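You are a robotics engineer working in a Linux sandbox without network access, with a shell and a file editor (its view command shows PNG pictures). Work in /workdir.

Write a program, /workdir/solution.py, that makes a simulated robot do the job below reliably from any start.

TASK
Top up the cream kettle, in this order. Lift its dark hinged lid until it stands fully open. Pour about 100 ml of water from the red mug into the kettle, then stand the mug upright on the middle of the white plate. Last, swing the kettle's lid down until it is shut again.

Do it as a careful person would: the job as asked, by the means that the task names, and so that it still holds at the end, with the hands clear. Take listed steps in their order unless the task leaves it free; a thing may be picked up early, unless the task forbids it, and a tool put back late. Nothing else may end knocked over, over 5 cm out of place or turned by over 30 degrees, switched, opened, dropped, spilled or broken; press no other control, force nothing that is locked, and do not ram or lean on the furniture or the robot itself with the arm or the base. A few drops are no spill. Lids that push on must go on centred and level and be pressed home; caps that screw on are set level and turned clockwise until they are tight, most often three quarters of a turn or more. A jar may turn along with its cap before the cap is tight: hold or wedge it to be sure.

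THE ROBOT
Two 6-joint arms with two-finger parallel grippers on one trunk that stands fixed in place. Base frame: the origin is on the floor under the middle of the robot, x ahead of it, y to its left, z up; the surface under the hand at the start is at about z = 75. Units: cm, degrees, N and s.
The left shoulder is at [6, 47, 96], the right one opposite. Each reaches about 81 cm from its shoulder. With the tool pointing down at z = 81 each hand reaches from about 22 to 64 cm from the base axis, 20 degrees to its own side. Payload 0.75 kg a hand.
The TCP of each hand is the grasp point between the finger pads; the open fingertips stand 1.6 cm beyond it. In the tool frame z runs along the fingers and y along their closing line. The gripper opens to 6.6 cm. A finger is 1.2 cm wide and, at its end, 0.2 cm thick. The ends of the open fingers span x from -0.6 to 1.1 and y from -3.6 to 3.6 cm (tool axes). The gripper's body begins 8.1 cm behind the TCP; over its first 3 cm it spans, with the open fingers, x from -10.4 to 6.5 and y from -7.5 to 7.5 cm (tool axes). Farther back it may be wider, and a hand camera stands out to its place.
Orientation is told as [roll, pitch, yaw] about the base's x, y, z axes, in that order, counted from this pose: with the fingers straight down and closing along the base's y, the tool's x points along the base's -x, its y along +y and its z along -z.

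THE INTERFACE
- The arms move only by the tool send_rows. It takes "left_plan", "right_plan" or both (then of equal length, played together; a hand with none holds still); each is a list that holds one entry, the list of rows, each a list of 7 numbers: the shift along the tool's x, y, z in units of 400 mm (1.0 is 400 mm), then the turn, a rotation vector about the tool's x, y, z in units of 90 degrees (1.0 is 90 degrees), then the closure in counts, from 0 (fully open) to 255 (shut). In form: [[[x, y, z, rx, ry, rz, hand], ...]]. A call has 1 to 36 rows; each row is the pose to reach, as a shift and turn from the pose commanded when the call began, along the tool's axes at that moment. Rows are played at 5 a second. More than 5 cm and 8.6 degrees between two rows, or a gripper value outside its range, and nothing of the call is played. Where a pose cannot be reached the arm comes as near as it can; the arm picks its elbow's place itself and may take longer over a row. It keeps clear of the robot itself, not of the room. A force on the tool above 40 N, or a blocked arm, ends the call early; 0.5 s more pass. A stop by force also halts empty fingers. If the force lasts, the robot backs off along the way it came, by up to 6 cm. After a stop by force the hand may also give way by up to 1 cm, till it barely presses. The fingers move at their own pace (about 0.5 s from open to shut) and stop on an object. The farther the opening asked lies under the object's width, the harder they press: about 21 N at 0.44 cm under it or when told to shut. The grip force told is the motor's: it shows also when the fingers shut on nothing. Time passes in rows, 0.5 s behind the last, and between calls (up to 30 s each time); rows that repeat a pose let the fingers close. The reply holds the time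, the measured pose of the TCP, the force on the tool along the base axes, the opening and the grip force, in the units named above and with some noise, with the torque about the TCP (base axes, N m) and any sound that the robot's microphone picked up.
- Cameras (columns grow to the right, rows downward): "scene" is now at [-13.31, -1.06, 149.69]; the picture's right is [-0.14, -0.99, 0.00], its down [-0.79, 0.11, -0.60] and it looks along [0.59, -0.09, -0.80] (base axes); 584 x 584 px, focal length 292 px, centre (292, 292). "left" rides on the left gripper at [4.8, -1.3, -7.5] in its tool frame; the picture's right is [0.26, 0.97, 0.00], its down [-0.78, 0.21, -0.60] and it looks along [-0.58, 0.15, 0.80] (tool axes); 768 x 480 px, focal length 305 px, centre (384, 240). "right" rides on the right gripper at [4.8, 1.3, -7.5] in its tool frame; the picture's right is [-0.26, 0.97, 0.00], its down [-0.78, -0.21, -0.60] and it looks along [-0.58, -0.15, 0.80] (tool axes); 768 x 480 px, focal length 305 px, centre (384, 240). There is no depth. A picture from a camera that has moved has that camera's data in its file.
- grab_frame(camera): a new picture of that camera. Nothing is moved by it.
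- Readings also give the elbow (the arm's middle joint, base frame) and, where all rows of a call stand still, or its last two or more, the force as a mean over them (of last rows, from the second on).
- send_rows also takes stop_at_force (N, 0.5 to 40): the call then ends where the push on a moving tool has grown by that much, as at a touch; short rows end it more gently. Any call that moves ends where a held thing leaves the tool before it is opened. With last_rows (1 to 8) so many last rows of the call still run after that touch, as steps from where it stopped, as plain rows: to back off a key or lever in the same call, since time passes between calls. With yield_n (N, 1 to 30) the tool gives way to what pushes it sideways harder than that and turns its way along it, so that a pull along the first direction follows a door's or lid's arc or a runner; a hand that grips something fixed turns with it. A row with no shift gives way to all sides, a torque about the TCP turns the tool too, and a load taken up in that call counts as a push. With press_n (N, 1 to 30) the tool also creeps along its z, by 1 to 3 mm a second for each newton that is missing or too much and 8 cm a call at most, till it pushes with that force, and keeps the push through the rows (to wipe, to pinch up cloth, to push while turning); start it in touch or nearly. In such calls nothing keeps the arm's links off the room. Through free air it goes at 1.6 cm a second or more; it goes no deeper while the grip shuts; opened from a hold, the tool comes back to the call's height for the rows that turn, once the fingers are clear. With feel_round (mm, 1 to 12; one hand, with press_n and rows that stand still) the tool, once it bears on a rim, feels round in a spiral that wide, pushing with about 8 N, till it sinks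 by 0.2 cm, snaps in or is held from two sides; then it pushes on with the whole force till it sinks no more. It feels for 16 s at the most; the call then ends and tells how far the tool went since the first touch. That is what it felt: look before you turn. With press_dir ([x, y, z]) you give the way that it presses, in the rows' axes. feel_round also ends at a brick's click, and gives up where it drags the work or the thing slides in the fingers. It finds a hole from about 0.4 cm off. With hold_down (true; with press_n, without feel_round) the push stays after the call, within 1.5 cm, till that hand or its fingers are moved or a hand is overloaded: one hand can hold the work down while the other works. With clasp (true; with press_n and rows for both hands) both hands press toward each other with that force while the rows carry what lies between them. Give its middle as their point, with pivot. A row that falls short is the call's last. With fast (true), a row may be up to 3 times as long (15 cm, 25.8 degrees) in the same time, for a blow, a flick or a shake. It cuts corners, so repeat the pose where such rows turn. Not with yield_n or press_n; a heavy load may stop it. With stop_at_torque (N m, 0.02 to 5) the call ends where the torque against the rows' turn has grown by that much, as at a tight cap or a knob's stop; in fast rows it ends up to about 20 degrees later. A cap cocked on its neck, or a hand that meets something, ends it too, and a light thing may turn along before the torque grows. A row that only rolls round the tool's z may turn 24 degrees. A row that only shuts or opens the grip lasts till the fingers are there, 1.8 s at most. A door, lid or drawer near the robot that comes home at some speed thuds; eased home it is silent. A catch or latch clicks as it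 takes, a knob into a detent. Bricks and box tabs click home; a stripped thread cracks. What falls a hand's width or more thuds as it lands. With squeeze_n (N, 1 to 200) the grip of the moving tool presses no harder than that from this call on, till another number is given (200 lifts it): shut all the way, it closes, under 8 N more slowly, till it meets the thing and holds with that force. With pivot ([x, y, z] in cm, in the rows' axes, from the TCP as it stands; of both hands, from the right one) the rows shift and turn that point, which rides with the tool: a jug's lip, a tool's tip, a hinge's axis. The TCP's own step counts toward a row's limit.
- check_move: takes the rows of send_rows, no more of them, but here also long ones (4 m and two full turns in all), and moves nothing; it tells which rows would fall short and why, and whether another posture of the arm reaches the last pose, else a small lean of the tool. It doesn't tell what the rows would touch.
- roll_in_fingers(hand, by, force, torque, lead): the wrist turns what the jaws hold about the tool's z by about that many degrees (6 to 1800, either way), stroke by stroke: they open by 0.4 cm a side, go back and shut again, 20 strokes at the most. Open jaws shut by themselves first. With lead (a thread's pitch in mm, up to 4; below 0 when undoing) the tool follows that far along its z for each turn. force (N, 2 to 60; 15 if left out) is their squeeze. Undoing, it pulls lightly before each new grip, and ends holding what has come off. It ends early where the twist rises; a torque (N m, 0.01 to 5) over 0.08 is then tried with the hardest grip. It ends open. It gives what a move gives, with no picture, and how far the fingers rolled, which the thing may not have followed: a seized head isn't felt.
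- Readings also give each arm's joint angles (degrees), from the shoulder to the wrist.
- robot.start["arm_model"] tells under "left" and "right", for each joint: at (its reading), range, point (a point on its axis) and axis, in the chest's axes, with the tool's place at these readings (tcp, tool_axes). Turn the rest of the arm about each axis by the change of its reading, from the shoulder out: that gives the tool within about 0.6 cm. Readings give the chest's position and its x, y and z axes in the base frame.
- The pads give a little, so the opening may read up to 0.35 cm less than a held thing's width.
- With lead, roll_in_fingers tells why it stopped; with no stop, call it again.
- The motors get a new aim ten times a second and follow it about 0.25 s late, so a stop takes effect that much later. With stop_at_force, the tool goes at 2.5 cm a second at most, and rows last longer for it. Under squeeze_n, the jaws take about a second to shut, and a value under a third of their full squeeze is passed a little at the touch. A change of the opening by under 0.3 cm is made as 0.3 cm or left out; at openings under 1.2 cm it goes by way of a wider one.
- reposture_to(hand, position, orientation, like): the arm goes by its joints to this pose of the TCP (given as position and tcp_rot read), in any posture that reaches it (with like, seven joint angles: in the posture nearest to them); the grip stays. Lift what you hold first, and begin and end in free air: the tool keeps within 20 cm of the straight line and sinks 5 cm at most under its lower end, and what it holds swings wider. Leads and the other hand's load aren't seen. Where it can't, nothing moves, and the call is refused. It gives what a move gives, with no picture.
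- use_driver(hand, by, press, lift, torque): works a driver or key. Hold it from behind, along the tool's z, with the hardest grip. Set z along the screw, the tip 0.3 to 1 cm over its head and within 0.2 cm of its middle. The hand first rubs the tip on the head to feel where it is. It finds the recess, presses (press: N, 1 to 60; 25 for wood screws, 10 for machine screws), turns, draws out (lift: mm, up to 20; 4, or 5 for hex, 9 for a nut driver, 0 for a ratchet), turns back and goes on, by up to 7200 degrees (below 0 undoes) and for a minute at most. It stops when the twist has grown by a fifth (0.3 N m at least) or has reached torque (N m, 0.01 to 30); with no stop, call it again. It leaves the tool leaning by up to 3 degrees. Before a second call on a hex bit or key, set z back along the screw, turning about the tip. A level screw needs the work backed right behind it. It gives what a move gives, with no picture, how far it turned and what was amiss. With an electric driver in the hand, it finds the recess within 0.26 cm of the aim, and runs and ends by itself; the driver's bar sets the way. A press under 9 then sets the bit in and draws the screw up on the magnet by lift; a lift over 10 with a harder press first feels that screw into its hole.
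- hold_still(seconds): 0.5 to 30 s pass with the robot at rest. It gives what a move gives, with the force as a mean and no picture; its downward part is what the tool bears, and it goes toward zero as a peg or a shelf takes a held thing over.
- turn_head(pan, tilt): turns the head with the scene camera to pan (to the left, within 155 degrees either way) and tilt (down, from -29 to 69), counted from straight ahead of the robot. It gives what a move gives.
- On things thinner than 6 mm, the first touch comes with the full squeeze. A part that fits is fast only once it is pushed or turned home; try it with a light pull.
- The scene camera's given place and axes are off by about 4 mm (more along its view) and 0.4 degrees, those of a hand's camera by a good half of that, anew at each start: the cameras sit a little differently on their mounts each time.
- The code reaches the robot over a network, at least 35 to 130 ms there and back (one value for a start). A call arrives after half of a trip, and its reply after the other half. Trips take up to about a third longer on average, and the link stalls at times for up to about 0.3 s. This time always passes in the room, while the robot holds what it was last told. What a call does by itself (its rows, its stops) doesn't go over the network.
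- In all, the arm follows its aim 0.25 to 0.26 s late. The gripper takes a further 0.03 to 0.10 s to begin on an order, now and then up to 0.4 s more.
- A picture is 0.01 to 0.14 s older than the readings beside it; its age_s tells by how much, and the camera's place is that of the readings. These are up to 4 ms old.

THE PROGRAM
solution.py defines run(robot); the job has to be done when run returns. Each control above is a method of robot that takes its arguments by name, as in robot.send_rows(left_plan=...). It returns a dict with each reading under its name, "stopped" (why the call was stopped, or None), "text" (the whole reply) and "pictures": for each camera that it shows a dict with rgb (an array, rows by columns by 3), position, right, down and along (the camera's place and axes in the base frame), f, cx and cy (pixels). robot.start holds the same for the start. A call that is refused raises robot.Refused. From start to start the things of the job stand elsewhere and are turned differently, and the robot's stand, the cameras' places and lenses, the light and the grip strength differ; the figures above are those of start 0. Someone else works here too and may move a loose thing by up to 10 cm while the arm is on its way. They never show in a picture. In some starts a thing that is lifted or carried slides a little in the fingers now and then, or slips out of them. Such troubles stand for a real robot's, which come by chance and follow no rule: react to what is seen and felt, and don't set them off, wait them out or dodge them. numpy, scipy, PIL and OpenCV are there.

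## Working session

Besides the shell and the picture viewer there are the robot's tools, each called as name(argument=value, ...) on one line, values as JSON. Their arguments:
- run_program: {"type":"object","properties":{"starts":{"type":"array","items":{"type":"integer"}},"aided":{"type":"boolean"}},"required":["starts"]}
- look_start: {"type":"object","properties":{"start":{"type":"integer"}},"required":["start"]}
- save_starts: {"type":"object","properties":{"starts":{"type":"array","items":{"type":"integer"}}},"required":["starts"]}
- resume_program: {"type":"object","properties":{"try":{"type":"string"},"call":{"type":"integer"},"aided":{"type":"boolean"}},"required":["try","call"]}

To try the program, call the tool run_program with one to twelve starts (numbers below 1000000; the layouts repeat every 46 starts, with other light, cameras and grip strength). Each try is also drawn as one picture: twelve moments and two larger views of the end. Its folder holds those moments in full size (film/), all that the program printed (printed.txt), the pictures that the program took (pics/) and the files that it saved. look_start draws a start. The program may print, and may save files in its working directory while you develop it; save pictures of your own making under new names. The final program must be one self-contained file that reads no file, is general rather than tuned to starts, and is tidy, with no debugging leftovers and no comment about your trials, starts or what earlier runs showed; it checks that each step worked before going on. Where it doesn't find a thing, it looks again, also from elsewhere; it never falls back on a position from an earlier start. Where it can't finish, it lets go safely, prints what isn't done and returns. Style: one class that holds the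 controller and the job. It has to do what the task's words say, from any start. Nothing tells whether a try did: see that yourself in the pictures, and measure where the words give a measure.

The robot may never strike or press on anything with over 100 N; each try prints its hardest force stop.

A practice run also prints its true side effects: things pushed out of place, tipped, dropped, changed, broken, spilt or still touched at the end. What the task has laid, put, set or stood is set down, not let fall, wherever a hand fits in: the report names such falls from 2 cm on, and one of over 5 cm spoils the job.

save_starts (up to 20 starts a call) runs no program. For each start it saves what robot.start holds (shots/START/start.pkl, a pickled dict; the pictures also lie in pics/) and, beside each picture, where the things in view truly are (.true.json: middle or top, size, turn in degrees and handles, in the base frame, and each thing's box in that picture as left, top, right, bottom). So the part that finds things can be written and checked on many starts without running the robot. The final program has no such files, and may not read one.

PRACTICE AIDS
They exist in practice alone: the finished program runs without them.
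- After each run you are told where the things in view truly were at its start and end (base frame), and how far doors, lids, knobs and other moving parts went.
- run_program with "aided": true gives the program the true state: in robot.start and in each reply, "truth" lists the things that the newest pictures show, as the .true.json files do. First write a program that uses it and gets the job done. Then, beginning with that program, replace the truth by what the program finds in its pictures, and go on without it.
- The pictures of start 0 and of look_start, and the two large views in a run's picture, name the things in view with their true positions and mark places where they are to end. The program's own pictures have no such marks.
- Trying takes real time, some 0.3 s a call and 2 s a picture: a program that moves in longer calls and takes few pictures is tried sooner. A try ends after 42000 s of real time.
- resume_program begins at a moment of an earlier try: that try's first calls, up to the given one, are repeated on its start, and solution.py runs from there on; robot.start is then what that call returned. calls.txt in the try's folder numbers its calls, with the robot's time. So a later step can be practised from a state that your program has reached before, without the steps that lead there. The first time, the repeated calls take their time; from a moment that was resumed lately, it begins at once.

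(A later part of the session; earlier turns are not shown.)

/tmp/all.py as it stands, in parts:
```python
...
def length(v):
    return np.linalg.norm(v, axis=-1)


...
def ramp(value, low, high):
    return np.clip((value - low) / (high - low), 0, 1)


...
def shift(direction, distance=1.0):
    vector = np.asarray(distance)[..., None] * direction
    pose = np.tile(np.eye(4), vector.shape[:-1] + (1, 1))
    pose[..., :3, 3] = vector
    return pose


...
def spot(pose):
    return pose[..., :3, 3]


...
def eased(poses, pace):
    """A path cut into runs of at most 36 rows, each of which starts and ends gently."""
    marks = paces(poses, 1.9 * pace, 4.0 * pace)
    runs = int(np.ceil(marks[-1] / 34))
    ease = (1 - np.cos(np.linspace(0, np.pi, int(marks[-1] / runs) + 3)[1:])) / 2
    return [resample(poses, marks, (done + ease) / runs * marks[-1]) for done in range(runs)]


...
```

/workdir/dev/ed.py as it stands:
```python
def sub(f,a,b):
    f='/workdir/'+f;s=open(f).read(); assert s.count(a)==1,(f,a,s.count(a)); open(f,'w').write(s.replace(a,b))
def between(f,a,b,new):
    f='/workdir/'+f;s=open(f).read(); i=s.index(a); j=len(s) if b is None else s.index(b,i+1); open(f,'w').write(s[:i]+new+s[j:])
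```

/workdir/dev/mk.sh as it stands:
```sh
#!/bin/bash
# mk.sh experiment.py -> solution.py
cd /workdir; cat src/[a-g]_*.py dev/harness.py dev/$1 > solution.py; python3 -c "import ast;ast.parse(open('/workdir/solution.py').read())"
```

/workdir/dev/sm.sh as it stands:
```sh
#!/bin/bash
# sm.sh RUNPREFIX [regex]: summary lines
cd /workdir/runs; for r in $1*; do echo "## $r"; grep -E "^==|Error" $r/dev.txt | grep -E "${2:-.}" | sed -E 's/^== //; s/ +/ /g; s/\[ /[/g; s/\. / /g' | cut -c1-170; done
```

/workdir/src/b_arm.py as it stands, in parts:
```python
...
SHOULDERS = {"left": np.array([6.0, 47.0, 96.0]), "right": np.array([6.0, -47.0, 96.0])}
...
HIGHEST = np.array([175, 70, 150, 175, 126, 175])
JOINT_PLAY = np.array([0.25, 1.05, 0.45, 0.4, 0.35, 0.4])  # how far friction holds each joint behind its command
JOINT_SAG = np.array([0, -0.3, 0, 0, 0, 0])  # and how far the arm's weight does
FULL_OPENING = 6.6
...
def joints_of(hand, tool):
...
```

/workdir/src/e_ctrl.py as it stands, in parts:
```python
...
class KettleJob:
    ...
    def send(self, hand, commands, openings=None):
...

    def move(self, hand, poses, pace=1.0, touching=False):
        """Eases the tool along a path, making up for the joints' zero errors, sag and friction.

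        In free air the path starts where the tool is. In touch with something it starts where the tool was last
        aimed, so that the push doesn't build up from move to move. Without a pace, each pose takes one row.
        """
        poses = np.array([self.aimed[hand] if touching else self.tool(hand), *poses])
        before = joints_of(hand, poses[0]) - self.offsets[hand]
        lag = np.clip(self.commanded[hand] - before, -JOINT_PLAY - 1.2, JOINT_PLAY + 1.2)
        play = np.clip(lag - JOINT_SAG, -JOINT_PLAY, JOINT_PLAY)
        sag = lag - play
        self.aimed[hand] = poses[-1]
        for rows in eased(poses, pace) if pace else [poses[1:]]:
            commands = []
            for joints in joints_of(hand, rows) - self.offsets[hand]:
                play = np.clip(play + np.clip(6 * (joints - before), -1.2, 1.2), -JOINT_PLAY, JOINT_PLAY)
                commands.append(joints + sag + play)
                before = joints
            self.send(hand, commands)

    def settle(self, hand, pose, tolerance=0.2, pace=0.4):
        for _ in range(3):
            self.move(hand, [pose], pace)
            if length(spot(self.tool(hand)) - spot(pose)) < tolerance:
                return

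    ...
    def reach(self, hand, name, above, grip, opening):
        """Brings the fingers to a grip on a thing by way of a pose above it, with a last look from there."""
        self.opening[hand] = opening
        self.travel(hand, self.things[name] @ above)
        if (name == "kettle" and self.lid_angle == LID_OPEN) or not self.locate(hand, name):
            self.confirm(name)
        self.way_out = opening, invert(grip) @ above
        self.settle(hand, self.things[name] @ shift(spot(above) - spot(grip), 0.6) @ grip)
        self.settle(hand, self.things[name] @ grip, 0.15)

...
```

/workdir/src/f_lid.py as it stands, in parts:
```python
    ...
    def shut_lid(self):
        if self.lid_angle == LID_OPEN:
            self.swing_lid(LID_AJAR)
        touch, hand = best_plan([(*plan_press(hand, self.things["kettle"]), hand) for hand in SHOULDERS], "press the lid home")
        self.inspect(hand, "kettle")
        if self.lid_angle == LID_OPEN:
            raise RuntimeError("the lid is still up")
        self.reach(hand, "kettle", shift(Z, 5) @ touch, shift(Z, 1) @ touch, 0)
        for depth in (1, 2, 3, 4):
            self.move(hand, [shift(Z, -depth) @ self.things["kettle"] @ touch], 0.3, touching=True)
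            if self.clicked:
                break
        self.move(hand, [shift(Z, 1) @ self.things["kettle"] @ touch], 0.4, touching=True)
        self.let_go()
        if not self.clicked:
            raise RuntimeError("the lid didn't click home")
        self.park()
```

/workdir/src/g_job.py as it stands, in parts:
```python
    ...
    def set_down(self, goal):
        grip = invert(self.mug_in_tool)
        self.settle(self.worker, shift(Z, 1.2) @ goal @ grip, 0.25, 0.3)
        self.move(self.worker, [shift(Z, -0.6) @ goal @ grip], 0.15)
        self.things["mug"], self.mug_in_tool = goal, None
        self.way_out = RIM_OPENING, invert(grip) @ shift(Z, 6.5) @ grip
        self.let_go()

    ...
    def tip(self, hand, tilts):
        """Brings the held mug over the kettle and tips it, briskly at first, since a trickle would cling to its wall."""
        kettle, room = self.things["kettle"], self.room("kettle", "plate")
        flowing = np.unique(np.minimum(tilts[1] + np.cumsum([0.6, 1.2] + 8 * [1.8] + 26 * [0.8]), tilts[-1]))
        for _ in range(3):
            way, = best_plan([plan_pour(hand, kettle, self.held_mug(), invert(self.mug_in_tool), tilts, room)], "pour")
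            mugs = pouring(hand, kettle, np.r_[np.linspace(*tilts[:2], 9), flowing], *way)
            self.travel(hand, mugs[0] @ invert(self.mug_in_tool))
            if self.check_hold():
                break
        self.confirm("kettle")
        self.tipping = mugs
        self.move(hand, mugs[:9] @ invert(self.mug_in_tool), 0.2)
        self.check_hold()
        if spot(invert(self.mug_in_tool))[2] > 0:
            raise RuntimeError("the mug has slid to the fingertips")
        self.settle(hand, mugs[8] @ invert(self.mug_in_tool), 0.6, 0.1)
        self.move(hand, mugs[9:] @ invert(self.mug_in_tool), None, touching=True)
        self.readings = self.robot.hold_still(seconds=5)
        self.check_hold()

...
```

```bash
cd /workdir/dev; cat > _e.py <<'E'
from ed import *
sub('src/b_arm.py','''JOINT_SAG = np.array([0, -0.3, 0, 0, 0, 0])  # and how far the arm's weight does''','''JOINT_SAG = np.array([0, -1.25, -0.2, 0, 0, 0])  # and how far the outstretched arm's weight does''')
sub('src/b_arm.py','[0.25, 1.05, 0.45, 0.4, 0.35, 0.4]','[0.18, 1.1, 0.42, 0.35, 0.28, 0.25]')
between('src/e_ctrl.py','''        before = joints_of(hand, poses[0]) - self.offsets[hand]''','    def settle(','''        before = joints_of(hand, poses[0]) - self.offsets[hand]
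        lag = self.commanded[hand] - before - self.sag(hand, poses[0])
        play = np.clip(lag, -JOINT_PLAY, JOINT_PLAY)
        unexplained = np.clip(lag - play, -1.2, 1.2)
        self.aimed[hand] = poses[-1]
        for rows in eased(poses, pace) if pace else [poses[1:]]:
            commands = []
            for row in rows:
                joints = joints_of(hand, row) - self.offsets[hand]
                play = np.clip(play + np.clip(6 * (joints - before), -1.2, 1.2), -JOINT_PLAY, JOINT_PLAY)
                commands.append(joints + self.sag(hand, row) + play + unexplained)
                before = joints
            self.send(hand, commands)

''')
sub('src/e_ctrl.py','''    def move(self, hand, poses''','''    def sag(self, hand, tool):
        stretch = ramp(length((spot(tool @ shift(Z, -12)) - SHOULDERS[hand])[:2]), 31, 57)
        return JOINT_SAG * stretch * (1.0 if self.mug_in_tool is None else 1.4)

    def move(self, hand, poses''')
sub('src/e_ctrl.py','''        for _ in range(3):
            self.move(hand, [pose], pace)''','''        for _ in range(4):
            self.move(hand, [pose], pace)''')
sub('src/e_ctrl.py','def settle(self, hand, pose, tolerance=0.2, pace=0.4):','def settle(self, hand, pose, tolerance, pace=0.4):')
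sub('src/e_ctrl.py','shift(spot(above) - spot(grip), 0.6) @ grip)','shift(spot(above) - spot(grip), 0.6) @ grip, 0.3)')
sub('src/e_ctrl.py','self.things[name] @ grip, 0.15)','self.things[name] @ grip, 0.22)')
sub('src/g_job.py','goal @ grip, 0.25, 0.3)','goal @ grip, 0.35, 0.3)')
sub('src/g_job.py','shift(Z, -0.6) @ goal','shift(Z, -0.8) @ goal')
sub('src/f_lid.py','for depth in (1, 2, 3, 4):','for depth in range(1, 6):')
E
python3 _e.py; ./mk.sh full.py
```

```text
(no output)
```

run_program(starts=[56,80,67,48,29,25], aided=true)

```text
start 56: the program ran to its end; ended at 1089 s after 379 calls; force stops 0; side effects: none; picture: runs/031_start56/film.png
truly, at the start (base frame, cm): kettle lid middle [61.9, 18.9, 94.9], turned to -0.0 degrees (shut 0.0, open 82.0); mug middle [37.5, -3.7, 79.7], turned -166.0 degrees; kettle middle [59.1, 18.6, 84.8], turned -173.0 degrees; side plate middle [33.9, -23.0, 76.1], turned -89.0 degrees
truly, at the end (base frame, cm): kettle lid middle [61.4, 20.1, 94.9], turned to -0.0 degrees (shut 0.0, open 82.0); mug middle [32.6, -23.7, 80.2], turned -157.0 degrees; kettle middle [58.6, 19.6, 84.8], turned -169.0 degrees; side plate middle [33.9, -23.0, 76.1], turned -89.0 degrees; lid middle [62.0, 47.0, 85.3], turned -80.0 degrees; teaspoon middle [40.0, 75.0, 75.7], turned -90.0 degrees
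truly, parts that move: kettle lid turns from 0 (shut) to 82 (open) degrees: -0 at the start, -0 to 82 on the way, -0 at the end; kettle switch turns from 0 (shut) to 14 (open) degrees: -0 at the start, -0 to -0 on the way, 0 at the end; kitchen scale tare button slides from 0 (shut) to 2 (open) mm: -0 at the start, -0 to -0 on the way, -0 at the end; dial turns from 0 (shut) to 355 (open) degrees: 0 at the start, 0 to 0 on the way, 0 at the end
trouble: the left arm was stopped: stopped in row 13 (left hand): the held thing left the tool; the commanded pose is now the measured one
trouble: the left arm was stopped: stopped in row 20 (left hand): the held thing left the tool; the commanded pose is now the measured one
trouble: the left arm was stopped: stopped in row 13 (left hand): the held thing left the tool; the commanded pose is now the measured one
trouble: no arm reaches well enough to pour
poured about 91 ml
done

start 80: the program ran to its end; ended at 825 s after 286 calls; force stops 0; side effects: none; picture: runs/031_start80/film.png
truly, at the start (base frame, cm): kettle lid middle [54.2, 23.0, 94.9], turned to -0.0 degrees (shut 0.0, open 82.0); mug middle [36.3, -5.4, 79.7], turned -55.0 degrees; kettle middle [51.4, 23.3, 84.8], turned 175.0 degrees; side plate middle [30.7, -31.6, 76.1], turned -83.0 degrees
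truly, at the end (base frame, cm): kettle lid middle [54.1, 23.5, 94.9], turned to -0.0 degrees (shut 0.0, open 82.0); mug middle [29.8, -33.2, 80.2], turned -117.0 degrees; kettle middle [51.3, 23.8, 84.8], turned 176.0 degrees; side plate middle [30.7, -31.6, 76.1], turned -83.0 degrees; lid middle [57.0, 42.0, 85.3], turned -80.0 degrees; teaspoon middle [35.0, 70.0, 75.7], turned -90.0 degrees; choc spread jar middle [57.0, 42.0, 80.5], turned -80.0 degrees
truly, parts that move: kettle lid turns from 0 (shut) to 82 (open) degrees: -0 at the start, -0 to 82 on the way, -0 at the end; kettle switch turns from 0 (shut) to 14 (open) degrees: -0 at the start, -0 to -0 on the way, 0 at the end; kitchen scale tare button slides from 0 (shut) to 2 (open) mm: -0 at the start, -0 to -0 on the way, -0 at the end; dial turns from 0 (shut) to 355 (open) degrees: 0 at the start, 0 to 0 on the way, 0 at the end
trouble: the left arm was stopped: stopped in row 15 (left hand): the held thing left the tool; the commanded pose is now the measured one
trouble: the left arm was stopped: stopped in row 5 (left hand): the held thing left the tool; the commanded pose is now the measured one
poured about 91 ml
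trouble: the left arm has no clear way
done

start 67: the program ran to its end; ended at 767 s after 251 calls; force stops 0; side effects: none; picture: runs/031_start67/film.png
truly, at the start (base frame, cm): kettle lid middle [57.3, 4.8, 94.9], turned to -0.0 degrees (shut 0.0, open 82.0); mug middle [36.6, -2.3, 79.7], turned 167.0 degrees; kettle middle [57.1, 7.6, 84.8], turned 96.0 degrees; side plate middle [31.7, -43.3, 76.1], turned 74.0 degrees; teaspoon middle [35.0, 60.0, 75.7], turned -90.0 degrees
truly, at the end (base frame, cm): kettle lid middle [57.4, 4.8, 94.9], turned to -0.0 degrees (shut 0.0, open 82.0); mug middle [31.2, -45.1, 80.2], turned -104.0 degrees; kettle middle [57.2, 7.6, 84.8], turned 96.0 degrees; side plate middle [31.7, -43.3, 76.1], turned 74.0 degrees; teaspoon middle [35.0, 60.0, 75.7], turned -90.0 degrees; dial middle [55.0, 69.5, 79.8], turned to 0.0 degrees (shut 0.0, open 355.0); lid middle [57.0, 32.0, 85.3], turned -80.0 degrees
truly, parts that move: kettle lid turns from 0 (shut) to 82 (open) degrees: -0 at the start, -0 to 82 on the way, -0 at the end; dial turns from 0 (shut) to 355 (open) degrees: 0 at the start, 0 to 0 on the way, 0 at the end; kettle switch turns from 0 (shut) to 14 (open) degrees: -0 at the start, -0 to -0 on the way, 0 at the end
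poured about 94 ml
done

start 48: the program ran to its end; ended at 731 s after 274 calls; force stops 1, the hardest at 40 N; side effects: none; picture: runs/031_start48/film.png
truly, at the start (base frame, cm): kettle lid middle [52.6, 13.5, 94.9], turned to -0.0 degrees (shut 0.0, open 82.0); mug middle [34.5, -7.0, 79.7], turned -60.0 degrees; kettle middle [51.6, 16.1, 84.8], turned 112.0 degrees; side plate middle [31.0, -32.1, 76.1], turned -162.0 degrees; teaspoon middle [35.0, 65.0, 75.7], turned -90.0 degrees
truly, at the end (base frame, cm): kettle lid middle [52.8, 13.8, 94.9], turned to -0.0 degrees (shut 0.0, open 82.0); mug middle [29.6, -33.4, 80.2], turned -128.0 degrees; kettle middle [51.8, 16.4, 84.8], turned 111.0 degrees; side plate middle [31.0, -32.1, 76.1], turned -162.0 degrees; teaspoon middle [35.0, 65.0, 75.7], turned -90.0 degrees; lid middle [57.0, 37.0, 85.3], turned -80.0 degrees; dial middle [55.0, 74.5, 79.8], turned to 0.0 degrees (shut 0.0, open 355.0)
truly, parts that move: kettle lid turns from 0 (shut) to 82 (open) degrees: -0 at the start, -0 to 82 on the way, -0 at the end; dial turns from 0 (shut) to 355 (open) degrees: 0 at the start, 0 to 0 on the way, 0 at the end; kettle switch turns from 0 (shut) to 14 (open) degrees: 0 at the start, 0 to 0 on the way, 0 at the end; kitchen scale tare button slides from 0 (shut) to 2 (open) mm: -0 at the start, -0 to -0 on the way, -0 at the end
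trouble: the right arm was stopped: out of reach
poured about 99 ml
trouble: the right arm was stopped: stopped in row 4 (right hand): the force on the tool passed its limit at 40 N (the readings are from after the stop); the commanded pose is now the measured one
done

start 29: the program ran to its end; ended at 671 s after 211 calls; force stops 0; side effects: none; picture: runs/031_start29/film.png
truly, at the start (base frame, cm): kettle lid middle [53.3, 18.0, 94.9], turned to -0.0 degrees (shut 0.0, open 82.0); mug middle [33.0, -4.0, 79.7], turned 4.0 degrees; kettle middle [50.7, 17.0, 84.8], turned -158.0 degrees; side plate middle [33.2, -24.2, 76.1], turned -72.0 degrees; kettle switch middle [44.9, 25.1, 77.2], turned to -0.0 degrees (shut 0.0, open 14.0)
truly, at the end (base frame, cm): kettle lid middle [53.2, 18.3, 94.9], turned to -0.0 degrees (shut 0.0, open 82.0); mug middle [35.4, -23.8, 80.2], turned 16.0 degrees; kettle middle [50.6, 17.4, 84.8], turned -160.0 degrees; side plate middle [33.2, -24.2, 76.1], turned -72.0 degrees; lid middle [57.0, 42.0, 85.3], turned -80.0 degrees; teaspoon middle [35.0, 70.0, 75.7], turned -90.0 degrees; choc spread jar middle [57.0, 42.0, 80.5], turned -80.0 degrees
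truly, parts that move: kettle lid turns from 0 (shut) to 82 (open) degrees: -0 at the start, -0 to 82 on the way, -0 at the end; kettle switch turns from 0 (shut) to 14 (open) degrees: -0 at the start, -0 to -0 on the way, 0 at the end; kitchen scale tare button slides from 0 (shut) to 2 (open) mm: -0 at the start, -0 to -0 on the way, -0 at the end; dial turns from 0 (shut) to 355 (open) degrees: 0 at the start, 0 to 0 on the way, 0 at the end
poured about 95 ml
done

start 25: the program ran to its end; ended at 1004 s after 357 calls; force stops 0; side effects: none; picture: runs/031_start25/film.png
truly, at the start (base frame, cm): kettle lid middle [54.5, 29.0, 94.9], turned to -0.0 degrees (shut 0.0, open 82.0); mug middle [48.4, -1.3, 79.7], turned -165.0 degrees; kettle middle [56.0, 26.7, 84.8], turned -57.0 degrees; side plate middle [42.8, -27.9, 76.1], turned 53.0 degrees
truly, at the end (base frame, cm): kettle lid middle [54.6, 29.1, 94.9], turned to -0.0 degrees (shut 0.0, open 82.0); mug middle [41.9, -26.5, 80.2], turned 127.0 degrees; kettle middle [56.1, 26.8, 84.8], turned -57.0 degrees; side plate middle [42.8, -27.9, 76.1], turned 53.0 degrees; lid middle [67.0, 52.0, 85.3], turned -80.0 degrees
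truly, parts that move: kettle lid turns from 0 (shut) to 82 (open) degrees: -0 at the start, -0 to 82 on the way, -0 at the end; kettle switch turns from 0 (shut) to 14 (open) degrees: -0 at the start, -0 to -0 on the way, 0 at the end; kitchen scale tare button slides from 0 (shut) to 2 (open) mm: -0 at the start, -0 to -0 on the way, -0 at the end
trouble: the left arm was stopped: stopped in row 10 (left hand): the held thing left the tool; the commanded pose is now the measured one
trouble: the left arm was stopped: stopped in row 10 (left hand): the held thing left the tool; the commanded pose is now the measured one
poured about 95 ml
done
```

```bash
cd /workdir/dev; ./sm.sh 031 'PRINT|plan|gauge' | cut -c1-130; python3 kl.py 031_start56 031_start80 031_start25 031_start48
```

```text
## 031_start25
plan free the lid 0.0 left
plan swing the lid 2.5 left swing_by_fork
plan pour 1.3 0 left
gauge 132 [5.38 5.12 5.04 5.18]
plan pour 1.3
plan pour 0.4 [300 75 3.5 0 ]
gauge 55 [7.44 7.26 7.26 7.42]
plan pour 1.4
plan pour 0.5 [300 75 3.5 0 ]
gauge 44 [7.84 7.72 7.44 7.58]
plan pour 1.6
plan pour 0.5 [300 75 3.5 0 ]
PRINT trouble: the left arm was stopped: stopped in row 10 (left hand): the held thing left the tool; the commanded pose is now th
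plan pour 0.7 0 left
gauge 49 [7.44 7.54 7.66 7.46]
plan pour 0.6
plan pour 0.4 [280 75 3.5 0 ]
PRINT trouble: the left arm was stopped: stopped in row 10 (left hand): the held thing left the tool; the commanded pose is now th
plan pour 0.6 0 left
gauge 45 [7.92 7.52 7.68 7.58]
plan pour 0.5
plan pour 0.5 [270 75 3.5 0 ]
gauge 37 [7.8 7.78 7.9 8.02]
PRINT poured about 95 ml
plan carry the mug 6.2
plan swing the lid 2.5 left swing_by_fork
plan press the lid home 0.2 left
PRINT done
## 031_start29
plan free the lid 2.0 left
plan swing the lid 0.1 [330 20 10.] left swing_by_knob
plan pour 2.8 0 left
gauge 135 [5.08 5.16 5.04 5.06]
plan pour 2.8
plan pour 2.7 [10 195 12.5 0 ]
gauge 40 [7.78 7.78 7.58 7.76]
PRINT poured about 95 ml
plan carry the mug 0.2
plan swing the lid 0.1 [330 20 10.] left swing_by_knob
plan press the lid home 0.9 left
PRINT done
## 031_start48
plan free the lid 3.2 right
PRINT trouble: the right arm was stopped: out of reach
plan free the lid 3.1 right
plan swing the lid 0.5 [20 30 10.] left swing_by_knob
plan pour 2.9 0 left
gauge 143 [4.82 4.88 4.84 4.7 ]
plan pour 2.9
plan pour 2.7 [340 120 12.5 6 ]
gauge 44 [7.98 7.58 7.72 7.5 ]
PRINT poured about 99 ml
plan carry the mug 0.2
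PRINT trouble: the right arm was stopped: stopped in row 4 (right hand): the force on the tool passed its limit at 40 N (the readi
plan carry the mug 0.2
plan swing the lid 0.5 [20 30 10.] left swing_by_knob
plan press the lid home 1.2 left
PRINT done
## 031_start56
plan free the lid 9.6 left
plan swing the lid 1.0 [340 40 10.] left swing_by_knob
PRINT trouble: the left arm was stopped: stopped in row 13 (left hand): the held thing left the tool; the commanded pose is now th
plan free the lid 7.2 left
plan swing the lid 0.7 [340 30 10.] left swing_by_knob
PRINT trouble: the left arm was stopped: stopped in row 20 (left hand): the held thing left the tool; the commanded pose is now th
plan free the lid 5.8 left
plan swing the lid 1.4 [330 50 20.] left swing_by_knob
PRINT trouble: the left arm was stopped: stopped in row 13 (left hand): the held thing left the tool; the commanded pose is now th
plan free the lid 5.8 left
plan swing the lid 0.7 [340 30 10.] left swing_by_knob
plan pour 3.8 0 left
gauge 129 [5.3 5.18 5.32 5.08]
plan pour 3.9
plan pour 3.2 [20 75 12.5 6 ]
PRINT trouble: no arm reaches well enough to pour
plan pour 3.8 0 left
gauge 128 [5.38 5.18 5.22 5.28]
plan pour 3.8
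plan pour 3.1 [20 75 12.5 6 ]
gauge 38 [7.9 8.04 7.74 7.64]
PRINT poured about 91 ml
plan carry the mug 0.2
plan swing the lid 0.7 [330 30 20.] left swing_by_knob
plan press the lid home 1.8 left
PRINT done
## 031_start67
plan free the lid 1.1 right
plan swing the lid 1.4 [30 50 20.] left swing_by_knob
plan pour 8.4 3 left
plan carry the mug 0.3
gauge 146 [4.86 4.68 4.84 4.62]
plan pour 5.8
plan pour 7.9 [10 180 12.5 6 ]
gauge 51 [7.6 7.4 7.48 7.38]
PRINT poured about 94 ml
plan carry the mug 0.3
plan swing the lid 1.4 [30 50 20.] left swing_by_knob
plan press the lid home 2.8 left
PRINT done
## 031_start80
plan free the lid 5.0 left
plan swing the lid 0.2 [20 20 10.] left swing_by_knob
PRINT trouble: the left arm was stopped: stopped in row 15 (left hand): the held thing left the tool; the commanded pose is now th
plan free the lid 5.0 left
plan swing the lid 0.1 [30 20 10.] left swing_by_knob
PRINT trouble: the left arm was stopped: stopped in row 5 (left hand): the held thing left the tool; the commanded pose is now the
plan free the lid 4.8 left
plan swing the lid 0.2 [20 20 10.] left swing_by_knob
plan pour 2.1 0 left
gauge 142 [4.84 4.9 4.88 4.84]
plan pour 2.1
plan pour 1.8 [70 270 9.5 0 ]
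gauge 51 [7.4 7.42 7.52 7.48]
PRINT poured about 91 ml
plan carry the mug 0.3
plan swing the lid 0.2 [30 20 10.] left swing_by_knob
PRINT trouble: the left arm has no clear way
plan swing the lid 0.1 [30 20 10.] left swing_by_knob
plan press the lid home 1.0 left
PRINT done
## 031_start56
36 open_lid>unlatch>grip l lid -0.0 K [  61.8   19.1 -172. ] 0 bel [ 0.7  0.6 -0. ] -2 pad [-2.3 -1.5 -0.4] w 4.69 F [-12   8  11]  
37 unlatch>let_go>grip l lid -0.0 K [  61.5   19.1 -170. ] 2 bel [ 1.   0.6 -0. ] -4 pad [-2.4 -1.7 -0.8] w 2.06 F [ 2  7 10]  
38 unlatch>let_go>move l lid -0.0 K [  61.8   19.1 -171. ] 0 bel [ 0.7  0.6 -0. ] -3 pad [-4.3 -0.6  1.5] w 2.03 F [-27   4  -1]  
52 ing_by_knob>pinch>grip l lid -0.0 K [  61.8   19.1 -171. ] 0 bel [ 0.6  0.9 -0.4] -1 pad [0.  0.1 0.3] w 2.27 F [-4  2  2]  
54 lid>swing_by_knob>move l lid -0.0 K [  61.8   19.5 -170. ] 0 bel [ 0.6  0.5 -0.4] -2 pad [2.8 0.1 3.8] w 2.06 F [ 3 -1  2]  STOP
75 open_lid>unlatch>grip l lid -0.0 K [  61.8   19.5 -170. ] 0 bel [ 0.5  1.  -0.1] -1 pad [-2.5 -1.4 -0.4] w 4.69 F [ 6  4 13]  
90 ing_by_knob>pinch>grip l lid 0.1 K [  61.6   19.6 -169. ] 0 bel [ 0.6  0.9 -0.3] -1 pad [ 0.5 -0.   0.4] w 2.27 F [13 -8  0]  
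92 lid>swing_by_knob>move l lid -0.0 K [  61.8   19.7 -165. ] 0 bel [ 0.5  0.8 -0.3] -5 pad [ 4.8 -0.2  4.8] w 2.06 F [-6  3 -2]  STOP
113 open_lid>unlatch>grip l lid -0.0 K [  61.8   19.9 -166. ] 0 bel [ 4.2 -1.7 -0.1] 7 pad [-1.9 -0.8 -0.1] w 4.72 F [-23   3   8]  
128 ing_by_knob>pinch>grip l lid -0.0 K [  61.8   19.9 -166. ] 0 bel [ 0.6  0.9 -0.4] -2 pad [0.2 0.1 0.2] w 2.27 F [11 -7  2]  
130 lid>swing_by_knob>move l lid -0.0 K [  61.8   20.  -166. ] 0 bel [ 0.6  0.8 -0.4] -2 pad [ 2.  -0.1  4.3] w 2.06 F [ 2 -1  1]  STOP
150 open_lid>unlatch>grip l lid 5.3 K [  61.8   20.1 -165. ] 0 bel [ 0.4  0.7 -0.1] -2 pad [-2.9 -1.9 -1.4] w 4.44 F [ 4  5 15]  
166 ing_by_knob>pinch>grip l lid 2.9 K [  61.8   20.2 -164. ] 0 bel [ 0.6  0.8 -0. ] -2 pad [ 0.1  0.  -0.2] w 2.27 F [-16  10   0]  
168 lid>swing_by_knob>move l lid 82.0 K [  61.6   20.2 -164. ] 1 bel [ 0.8  0.8 -0. ] -2 pad [-0.   0.1  0.6] w 2.34 F [ 5 -2  8]  
350 ing_by_knob>pinch>grip l lid 77.8 K [  61.3   20.1 -168. ] 0 bel [0.8 1.1 0.2] 0 pad [0.4 0.4 0.5] w 2.27 F [-6  4  4]  
352 lid>swing_by_knob>move l lid 37.8 K [  61.3   20.1 -168. ] 0 bel [0.8 1.1 0.2] 0 pad [0.6 0.3 0.1] w 2.34 F [-17  10   0]  
353 lid>swing_by_knob>move l lid 2.7 K [  61.3   20.1 -169. ] 0 bel [0.8 1.1 0.2] 1 pad [ 0.3  0.4 -0.2] w 2.34 F [-29  11  -1]  
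374 shut_lid>move l lid 0.7 K [  61.3   20.1 -169. ] 0 bel [ 0.6  1.1 -0.2] -2 pad [-1.2 -2.5 -0.5] w 0.0 F [11 -4 14]  
375 shut_lid>move l lid -0.0 K [  61.3   20.1 -169. ] 0 bel [ 0.6  1.1 -0.2] -2 pad [-1.3 -2.4 -0.6] w 0.0 F [-1  1 12] click 
376 shut_lid>move l lid -0.0 K [  61.3   20.1 -169. ] 0 bel [ 0.6  1.1 -0.2] -2 pad [-1.  -2.4  1.4] w 0.0 F [-6  2 -9]  
## 031_start80
34 open_lid>unlatch>grip l lid 5.1 K [ 54.1  23.2 176. ] 0 bel [-0.  -0.8 -0.1] 3 pad [-2.6 -1.8 -1.4] w 4.48 F [ 7  2 13]  
49 ing_by_knob>pinch>grip l lid 2.5 K [ 54.1  23.2 176. ] 0 bel [ 0.1 -0.7 -0.1] -1 pad [ 0.  -0.2 -0.1] w 2.26 F [ 7 -6  8]  
51 lid>swing_by_knob>move l lid 37.6 K [ 54.1  23.2 176. ] 0 bel [ 0.1 -0.7 -0.1] -1 pad [-0.1 -0.2 -0.1] w 2.11 F [-4  4 -2]  STOP
72 open_lid>unlatch>grip l lid 6.0 K [ 54.1  23.4 177. ] 0 bel [ 0.  -0.7  0.1] -4 pad [-2.7 -1.8 -1.7] w 4.51 F [10  3  5] click 
87 ing_by_knob>pinch>grip l lid 2.6 K [ 54.2  23.3 177. ] 0 bel [-0.  -0.6 -0.1] -1 pad [-0.1 -0.  -0.1] w 2.26 F [-15  10   0]  
89 lid>swing_by_knob>move l lid 8.3 K [ 54.3  23.4 176. ] 0 bel [-0.1 -0.7 -0.1] 0 pad [-0.2 -0.3 -0.3] w 2.15 F [ 4 -3  2]  STOP
107 open_lid>unlatch>grip l lid 5.5 K [ 54.3  23.6 177. ] 0 bel [ 0.1 -0.8 -0.1] 2 pad [-2.6 -1.8 -1.5] w 4.4 F [-10   5  10]  
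121 ing_by_knob>pinch>grip l lid 3.4 K [ 54.3  23.6 177. ] 0 bel [ 0.  -0.6 -0.1] -1 pad [-0.2 -0.2 -0.2] w 2.15 F [-1  0  4]  
123 lid>swing_by_knob>move l lid 46.1 K [ 54.3  23.6 177. ] 0 bel [ 0.  -0.6 -0.1] -1 pad [-0.3 -0.2  0. ] w 2.15 F [13 -9  0]  
124 lid>swing_by_knob>move l lid 82.0 K [ 54.1  23.6 177. ] 1 bel [ 0.2 -0.6 -0.1] -1 pad [ 0.  -0.   0.6] w 2.18 F [ 5 -1  8]  
260 ing_by_knob>pinch>grip l lid 82.0 K [ 54.1  23.6 177. ] 0 bel [ 0.  -0.4  0.1] -4 pad [-0.2  0.4  0. ] w 2.11 F [-4  2  3]  
262 lid>swing_by_knob>move l lid 42.5 K [ 54.1  23.5 176. ] 0 bel [ 0.  -0.4  0.1] -3 pad [-0.   0.1 -0.1] w 2.15 F [-12  10   0]  
263 lid>swing_by_knob>move l lid 3.9 K [ 54.1  23.6 176. ] 0 bel [ 0.  -0.5  0.1] -3 pad [-0.1 -0.  -0.5] w 2.15 F [-25  15  -3]  
282 shut_lid>move l lid -0.0 K [ 54.1  23.6 176. ] 0 bel [ 0.  -0.7 -0. ] -2 pad [-1.4 -2.3 -0.7] w 0.0 F [10 -4 18] click 
283 shut_lid>move l lid -0.0 K [ 54.1  23.6 176. ] 0 bel [ 0.  -0.7 -0. ] -2 pad [-1.  -2.5  0.3] w 0.0 F [-2  0 -8]  
## 031_start25
34 open_lid>unlatch>grip l lid 9.9 K [ 54.5  29.  -56. ] 0 bel [-0.5  0.4  0. ] -2 pad [-2.7  0.1 -2.3] w 4.67 F [3 1 8]  
47 lid>swing_by_fork>move l lid 2.9 K [ 54.5  29.  -56. ] 0 bel [-0.6  0.4  0. ] -2 pad [-0.5 -0.1 -1.3] w 5.59 F [-14   4  -1]  
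48 lid>swing_by_fork>move l lid 9.1 K [ 54.7  29.  -57. ] 0 bel [-0.7  0.4  0. ] -1 pad [ 0.1  0.2 -0.9] w 5.63 F [12  3  1]  
49 lid>swing_by_fork>move l lid 47.4 K [ 54.6  29.1 -57. ] 0 bel [-0.6  0.3  0. ] -1 pad [-1.3 -0.1 -0.1] w 5.59 F [-10   2  -4]  
50 lid>swing_by_fork>move l lid 82.0 K [ 54.6  29.  -57. ] 0 bel [-0.6  0.4  0. ] -1 pad [-3.1  0.1 -1.2] w 5.63 F [-16   5  -2]  
51 lid>swing_by_fork>move l lid 82.0 K [ 54.6  29.1 -57. ] 0 bel [-0.6  0.3  0. ] -1 pad [-5.9  0.  -5. ] w 5.59 F [17 -4  2]  
336 lid>swing_by_fork>move l lid 41.6 K [ 54.6  29.1 -57. ] 0 bel [-0.6  0.4  0. ] -4 pad [-0.6  0.2 -0. ] w 5.59 F [19 -4  3]  
337 lid>swing_by_fork>move l lid 13.8 K [ 54.6  29.1 -57. ] 0 bel [-0.6  0.4  0. ] -4 pad [ 0.2  0.  -1. ] w 5.61 F [2 1 6]  
338 lid>swing_by_fork>move l lid 2.9 K [ 54.6  29.1 -57. ] 0 bel [-0.6  0.4  0. ] -4 pad [-0.4  0.  -1. ] w 5.59 F [-5  1  1]  
339 lid>swing_by_fork>move l lid 2.9 K [ 54.6  29.1 -57. ] 0 bel [-0.6  0.4  0. ] -4 pad [-2.3 -0.   0.4] w 5.59 F [18 -4 -2]  
340 lid>swing_by_fork>move l lid 2.9 K [ 54.6  29.1 -57. ] 0 bel [-0.6  0.4  0. ] -4 pad [-5.6  0.   4.3] w 5.59 F [ 2 -1 -9]  
352 shut_lid>move l lid -0.0 K [ 54.6  29.1 -57. ] 0 bel [-0.3  0.4 -0.2] 0 pad [-1.5 -2.6 -0.8] w 0.0 F [ 0  0 18] click 
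353 shut_lid>move l lid -0.0 K [ 54.6  29.1 -57. ] 0 bel [-0.3  0.4 -0.2] 0 pad [-1.4 -2.8  0.3] w 0.0 F [  0   0 -10]  
## 031_start48
37 open_lid>unlatch>grip r lid -0.0 K [ 52.6  13.5 112. ] 0 bel [ 0.4 -0.9 -0.5] 1 pad [-2.5  0.2 -1.1] w 2.35 F [-2 -3  0]  
39 come_clear>let_go>move r lid -0.0 K [ 52.9  13.3 110. ] 0 bel [ 0.2 -0.7 -0.5] 3 pad [-5.4  0.8  0.1] w 1.94 F [16 21 -4]  
56 reach>settle>move r lid -0.0 K [ 53.3  13.3 114. ] 0 bel [-0.  -1.1 -0.5] -10 pad [-3.4  0.1 -1.2] w 2.0 F [-11 -23   9]  
60 open_lid>unlatch>grip r lid 7.3 K [ 53.3  13.3 113. ] 0 bel [ 0.  -1.  -0.5] -9 pad [-2.9  0.2 -1.5] w 4.54 F [ -3 -13  15]  
92 ing_by_knob>pinch>grip l lid 3.1 K [ 53.3  13.2 112. ] 0 bel [-0.3 -1.2 -0.5] -4 pad [-0.  -0.2 -0. ] w 2.23 F [-12  10  -1]  
94 lid>swing_by_knob>move l lid 82.0 K [ 53.1  13.3 109. ] 1 bel [-0.1 -1.3 -0.5] -1 pad [-0.4  0.1  0.4] w 2.17 F [ 2 -5 12]  
95 ng_by_knob>let_go>grip l lid 82.0 K [ 53.   13.3 107. ] 0 bel [ 0.  -1.3 -0.5] 1 pad [ 0.8 -0.4  0.7] w 4.6 F [ 4 -1  3]  
250 ing_by_knob>pinch>grip l lid 81.0 K [ 52.8  13.8 111. ] 0 bel [-0.2 -1.7 -0.2] -3 pad [0.2 0.2 0.2] w 2.1 F [11 -3  0]  
252 lid>swing_by_knob>move l lid 2.2 K [ 52.8  13.8 111. ] 0 bel [-0.2 -1.7 -0.2] -3 pad [ 0.6 -0.2 -0.6] w 2.14 F [-19  19   0]  
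270 shut_lid>move l lid -0.0 K [ 52.8  13.8 111. ] 0 bel [-0.  -1.2 -0.4] -2 pad [-1.2  2.5 -0.7] w 0.0 F [10 -8 19] click 
271 shut_lid>move l lid -0.0 K [ 52.8  13.8 111. ] 0 bel [-0.  -1.2 -0.4] -2 pad [-0.9  2.7  0.5] w 0.0 F [-13  10  -7]  
```

```bash
cd /workdir/dev; ./sm.sh 031_start25 'hold|gauge|PRINT' | cut -c1-120; grep -nE "^(2[6-9]|3[0-8]|6[6-9]|7[0-5]|10[4-9]|11[0-3]|14[0-9]|150) |sight" ../runs/031_start56/dev.txt | sed -E 's/ M \[.*//; s/ +/ /g' | head -80 | cut -c1-170
```

```text
## 031_start25
gauge 132 [5.38 5.12 5.04 5.18]
hold -1.4 [-26.2 -0.1] w 0.66 tilt 0.8 sh 0.88 1 err [-0.3 0.3 0 ]
hold -1.3 [-22.3 0.2] w 0.59 tilt 29.4 sh 0.82 30 err [-0.6 0.3 0.3]
hold -1.3 [-18.5 0.5] w 0.54 tilt 47.3 sh 0.80 48 err [-0.5 0.2 0.4]
hold -1.3 [-17.7 3.8] w 0.53 tilt 74.9 sh 0.93 75 err [-0.7 0.1 0.5]
hold -1.2 [-12.8 1.1] w 0.48 tilt 5.8 sh 0.93 6 err [-0.5 0.7 -0.1]
gauge 55 [7.44 7.26 7.26 7.42]
hold -1.8 [-26 0.7] w 0.7 tilt 0.7 sh 0.85 1 err [-0.3 0.1 0 ]
hold -1.7 [-26.4 0.8] w 0.7 tilt 37.0 sh 0.77 37 err [-0.6 0.1 0.2]
hold -1.7 [-26.1 1.1] w 0.68 tilt 53.8 sh 0.82 54 err [-0.6 0 0.2]
hold -1.7 [-24.3 6.2] w 0.65 tilt 77.1 sh 0.87 77 err [-0.6 -0.1 0.1]
hold -1.7 [-17.6 0.3] w 0.54 tilt 9.4 sh 0.94 10 err [-0.4 0.2 -0.1]
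gauge 44 [7.84 7.72 7.44 7.58]
hold -1.6 [-25.3 1.6] w 0.53 tilt 1.5 sh 0.90 2 err [-0.2 -0.1 -0 ]
PRINT trouble: the left arm was stopped: stopped in row 10 (left hand): the held thing left the tool; the commanded pose
gauge 49 [7.44 7.54 7.66 7.46]
hold -1.1 [-14.2 -1.3] w 0.48 tilt 0.7 sh 0.82 1 err [-0.1 -0 0 ]
PRINT trouble: the left arm was stopped: stopped in row 10 (left hand): the held thing left the tool; the commanded pose
gauge 45 [7.92 7.52 7.68 7.58]
hold -1.6 [-1.7 0.5] w 0.37 tilt 2.1 sh 0.92 2 err [-0.4 0 0 ]
hold -1.7 [0.4 -0.7] w 0.37 tilt 39.3 sh 1.08 39 err [-0.5 -0 0.2]
hold -1.6 [-0.9 -0.2] w 0.37 tilt 53.8 sh 0.80 55 err [-0.5 0 0.1]
hold -1.7 [0.1 -0.4] w 0.37 tilt 78.9 sh 0.84 79 err [-0.5 -0.1 0 ]
hold -1.6 [-1.7 0 ] w 0.37 tilt 1.6 sh 0.85 0 err [-0.3 0.1 0.1]
gauge 37 [7.8 7.78 7.9 8.02]
PRINT poured about 95 ml
hold -1.2 [-26.9 0.1] w 0.61 tilt 1.0 sh 0.66 1 err [-0.4 -0.7 0.3]
hold -0.6 [-24.1 0.9] w 0.56 tilt 3.1 sh 0.85 5 err [-0.8 -0.5 0.1]
PRINT done
11: sight kettle [ 0.51 -0.01 0.52] [ 2.8 -0.3 -3. ] share 0.88
14: sight kettle [0.32 0.4 0.15] [ 2.5 -2.4 -2.9] share 0.87
17: sight kettle [ 0.27 -0.12 0.17] [ 0.7 -0.9 -3. ] share 0.93
22: sight kettle [ 0.66 -0.04 0.52] [ 2.7 1.8 -2.9] share 0.95
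26: sight kettle [0.73 0.33 0.11] [ 0.7 -2.4 -3.7] share 0.87
29: sight kettle [ 0.42 -0.2 0.42] [ 2. 0.2 -3.7] share 0.88
35:26 unlatch>inspect>locate PIC 9 left
36: sight kettle [ 0.55 0.78 -0.02] [ 0.1 0.1 -0.9] share 0.94
37:27 reach>travel>move l t 84.5 [ 65.5 26.5 108.7] e [ 0.1 -0.5 0.4] F [-24 2 -4] w 2.03 | lid -0.0 K [59.1,18.6,84.8] -173.0 0
38:28 reach>travel>move l t 86.5 [68.4 21.7 99.9] e [ 0. -0.8 0.6] F [-25 5 0] w 2.03 | lid -0.0 K [59.1,18.6,84.8] -173.0 0
39:29 unlatch>reach>locate PIC 10 left
40: sight kettle None share 0.48
41:30 reach>confirm>confirm PIC 11 scene
43:31 reach>settle>move l t 89.1 [67.2 21.5 97.7] e [-0.2 -0.9 -0.1] F [28 -3 -2] w 2.03 | lid -0.0 K [59.1,18.6,84.8] -173.0 0
44:32 reach>settle>move l t 90.8 [65.8 21.7 96.6] e [ 0.1 -0.4 0.9] F [26 -2 -1] w 2.06 | lid -0.0 K [59.0,18.7,84.8] -173.0 0
45:33 reach>settle>move l t 92.0 [65.8 21.8 96.7] e [ 0.1 -0.4 0.9] F [23 -1 8] w 2.03 | lid -0.0 K [59.0,18.7,84.8] -172.0 0
46:34 reach>settle>move l t 93.2 [65.7 21.8 96.6] e [-0. -0.3 0.9] F [4 3 9] w 2.06 | lid -0.0 K [59.0,18.7,84.8] -172.0 0
47:35 reach>settle>move l t 94.4 [65.7 21.8 96.6] e [-0. -0.3 0.9] F [-10 7 10] w 2.03 | lid -0.0 K [59.0,18.7,84.8] -172.0 0
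48:36 open_lid>unlatch>grip l t 97.0 [65.5 21.5 96.7] e [-0.2 -0.7 1. ] F [-12 8 11] w 4.69 | lid -0.0 K [59.0,18.7,84.8] -172.0 0
49:37 unlatch>let_go>grip l t 99.8 [65.6 21.7 96.4] e [-0.1 -0.5 0.6] F [ 2 7 10] w 2.06 | lid -0.0 K [58.7,18.6,84.9] -170.0 2
50:38 unlatch>let_go>move l t 101.6 [67.7 20.8 98.7] e [-0.9 -1.9 -1.4] F [-27 4 -1] w 2.03 | lid -0.0 K [59.0,18.7,84.8] -171.0 0
56: sight kettle [ 0.47 0.77 -0.38] [ 0.1 -0.1 -1.9] share 0.87
61: sight kettle [ 0.56 0.87 -0.37] [ 0.1 -0.2 -1.4] share 0.74
83: sight kettle [ 0.48 1. -0.05] [ 0.1 -0.1 -0.6] share 0.81
85:66 reach>travel>move l t 179.2 [68.1 23. 99.6] e [ 0.1 -0.5 0.2] F [-26 5 -1] w 1.99 | lid -0.0 K [59.0,19.0,84.8] -170.0 0
86:67 unlatch>reach>locate PIC 18 left
87: sight kettle None share 0.50
88:68 reach>confirm>confirm PIC 19 scene
90:69 reach>settle>move l t 181.8 [66.9 22.4 98.3] e [-0.1 -1. 0.4] F [28 -2 -3] w 1.99 | lid -0.0 K [59.0,19.0,84.8] -170.0 0
91:70 reach>settle>move l t 182.8 [66.7 22.7 97.7] e [-0.3 -0.7 -0.2] F [16 -3 0] w 1.99 | lid -0.0 K [59.0,19.0,84.8] -170.0 0
92:71 reach>settle>move l t 184.3 [65.3 22.6 96.6] e [-0.1 -0.6 0.9] F [28 -1 -2] w 1.99 | lid -0.0 K [59.0,19.0,84.8] -170.0 0
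93:72 reach>settle>move l t 185.6 [65.3 22.6 96.6] e [-0.1 -0.5 0.9] F [14 0 7] w 1.96 | lid -0.0 K [59.0,19.0,84.8] -170.0 0
94:73 reach>settle>move l t 186.8 [65.3 22.6 96.6] e [-0.1 -0.6 0.9] F [-15 5 8] w 1.96 | lid -0.0 K [59.0,19.0,84.8] -170.0 0
95:74 reach>settle>move l t 188.0 [65.4 22.6 96.6] e [-0. -0.6 0.8] F [-12 6 9] w 1.93 | lid -0.0 K [59.0,19.0,84.8] -170.0 0
96:75 open_lid>unlatch>grip l t 190.6 [65.4 22.4 96.7] e [-0. -0.8 1. ] F [ 6 4 13] w 4.69 | lid -0.0 K [59.0,19.0,84.8] -170.0 0
104: sight kettle [ 0.51 0.76 -0.34] [ 0.1 -0.1 -1.3] share 0.83
109: sight kettle [ 0.63 0.89 -0.29] [ 0. -0.1 -1. ] share 0.83
130: sight kettle [ 0.42 0.85 -0.1 ] [-0.1 0.1 -1.6] share 0.79
132:104 reach>travel>move l t 272.5 [67.9 23.4 99.7] e [-0. -0.7 0.4] F [-26 4 -2] w 1.99 | lid -0.0 K [59.1,19.0,84.8] -165.0 0
133:105 unlatch>reach>locate PIC 26 left
134: sight kettle [ 4.19 -1.51 -0.12] [-0. 0. 5.7] share 0.58
135:106 reach>settle>move l t 275.1 [70. 21.2 98.3] e [-0.2 -0.8 0.4] F [-27 6 -2] w 1.99 | lid -0.0 K [59.1,19.0,84.8] -165.0 0
136:107 reach>settle>move l t 276.1 [70.1 21.2 98.3] e [-0. -0.8 0.4] F [ 2 -1 3] w 1.99 | lid -0.0 K [59.1,19.0,84.8] -165.0 0
137:108 reach>settle>move l t 277.1 [69.9 21.1 98. ] e [-0.2 -0.9 0.1] F [-5 0 3] w 1.99 | lid -0.0 K [59.1,19.0,84.8] -165.0 0
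138:109 reach>settle>move l t 278.7 [68.5 21. 96.2] e [-0.1 -0.5 0.5] F [27 -3 -1] w 1.99 | lid -0.0 K [59.1,19.0,84.8] -165.0 0
139:110 reach>settle>move l t 279.7 [68.5 21. 96.2] e [-0.1 -0.5 0.5] F [5 2 5] w 1.93 | lid -0.0 K [59.1,19.0,84.8] -165.0 0
140:111 reach>settle>move l t 280.7 [68.4 20.6 96.2] e [-0.3 -0.8 0.5] F [-21 7 2] w 1.99 | lid -0.0 K [59.1,19.0,84.8] -165.0 0
141:112 reach>settle>move l t 281.7 [68.4 20.6 96.2] e [-0.2 -0.8 0.5] F [-21 4 5] w 1.99 | lid -0.0 K [59.1,19.0,84.8] -165.0 0
142:113 open_lid>unlatch>grip l t 284.3 [68.3 20. 97.1] e [-0.3 -1.5 1.4] F [-23 3 8] w 4.72 | lid -0.0 K [59.1,19.2,84.8] -166.0 0
150: sight kettle [ 0.59 0.93 -0.28] [ 0.1 -0.2 -0.8] share 0.88
156: sight kettle [ 0.59 0.9 -0.43] [ 0.1 -0.1 -1.8] share 0.68
175:140 unlatch>inspect>locate PIC 32 left
176: sight kettle [ 0.39 0.85 -0.07] [-0.1 -0. -1.4] share 0.78
177:141 reach>travel>move l t 364.8 [ 62.7 30.9 101.4] e [-0. -0.6 0. ] F [21 0 0] w 2.03 | lid -0.0 K [59.1,19.3,84.8] -166.0 0
178:142 reach>travel>move l t 367.0 [ 67.8 23.5 100. ] e [-0.1 -0.8 0.6] F [-26 4 -2] w 2.03 | lid -0.0 K [59.1,19.3,84.8] -166.0 0
179:143 unlatch>reach>locate PIC 33 left
180: sight kettle None share 0.51
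181:144 reach>confirm>confirm PIC 34 scene
183:145 reach>settle>move l t 369.7 [66.7 23.3 98. ] e [-0.1 -0.7 0. ] F [29 -2 -1] w 2.03 | lid -0.0 K [59.1,19.3,84.8] -166.0 0
184:146 reach>settle>move l t 371.5 [65.2 22.8 96.7] e [-0. -0.9 0.9] F [17 -1 -4] w 2.03 | lid -0.0 K [59.1,19.3,84.8] -166.0 0
185:147 reach>settle>move l t 372.7 [65.1 23. 96.7] e [-0.2 -0.7 0.9] F [-9 0 5] w 1.99 | lid -0.0 K [59.1,19.3,84.8] -165.0 0
186:148 reach>settle>move l t 373.9 [65.2 23. 96.6] e [-0.1 -0.6 0.8] F [ 8 0 10] w 1.96 | lid -0.0 K [59.1,19.3,84.8] -165.0 0
187:149 reach>settle>move l t 375.1 [65.2 23.1 96.5] e [-0.1 -0.6 0.7] F [12 1 14] w 1.93 | lid -0.0 K [59.1,19.3,84.8] -165.0 0
188:150 open_lid>unlatch>grip l t 385.1 [65.4 23.5 96.8] e [ 0.2 -0.2 1. ] F [ 4 5 15] w 4.44 | lid 5.3 K [59.1,19.4,84.8] -165.0 0
196: sight kettle [ 0.52 0.81 -0.02] [ 0. 0.1 -0.8] share 0.88
201: sight kettle [ 0.61 0.88 -0.01] [-0.1 0.3 -0.6] share 0.85
219: sight kettle [ 0.53 1.09 -0.01] [-0. -0.1 -3.6] share 0.90
224: sight kettle [0.51 1.1 0.02] [ 0. -0.2 -3.9] share 0.86
230: sight mug [0.41 0.75 0.14] [ 0. -0.2 -14. ] share 0.87
234: sight mug [0.23 0.7 0.12] [ 0. -0. 1.] share 1.00
239: sight mug [0.44 0.83 0.12] [ 0.2 -0.2 0.9] share 1.00
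242: sight mug [0.37 0.68 0.18] [-0. -0. 0.9] share 1.00
250: sight mug [0.08 0.69 0.06] [ 0.1 0.2 -0.7] share 1.01
282: sight kettle [0.35 1.05 0.24] [-0.2 -0.1 -4.1] share 0.84
288: sight mug [0.44 0.77 0.19] [ -0.1 -0.2 -11. ] share 1.00
292: sight mug [0.38 0.82 0.17] [ 0.1 -0.2 1. ] share 1.00
298: sight mug [0.42 0.89 0.14] [ 0.2 -0.2 -2. ] share 1.00
301: sight mug [0.33 0.85 0.1 ] [0.1 0.1 1. ] share 1.00
307: sight mug [0.1 0.8 0.03] [ 0.1 0.2 -2.3] share 1.01
348: sight mug [0.28 0.74 0.11] [0. 0. 1.7] share 1.00
```

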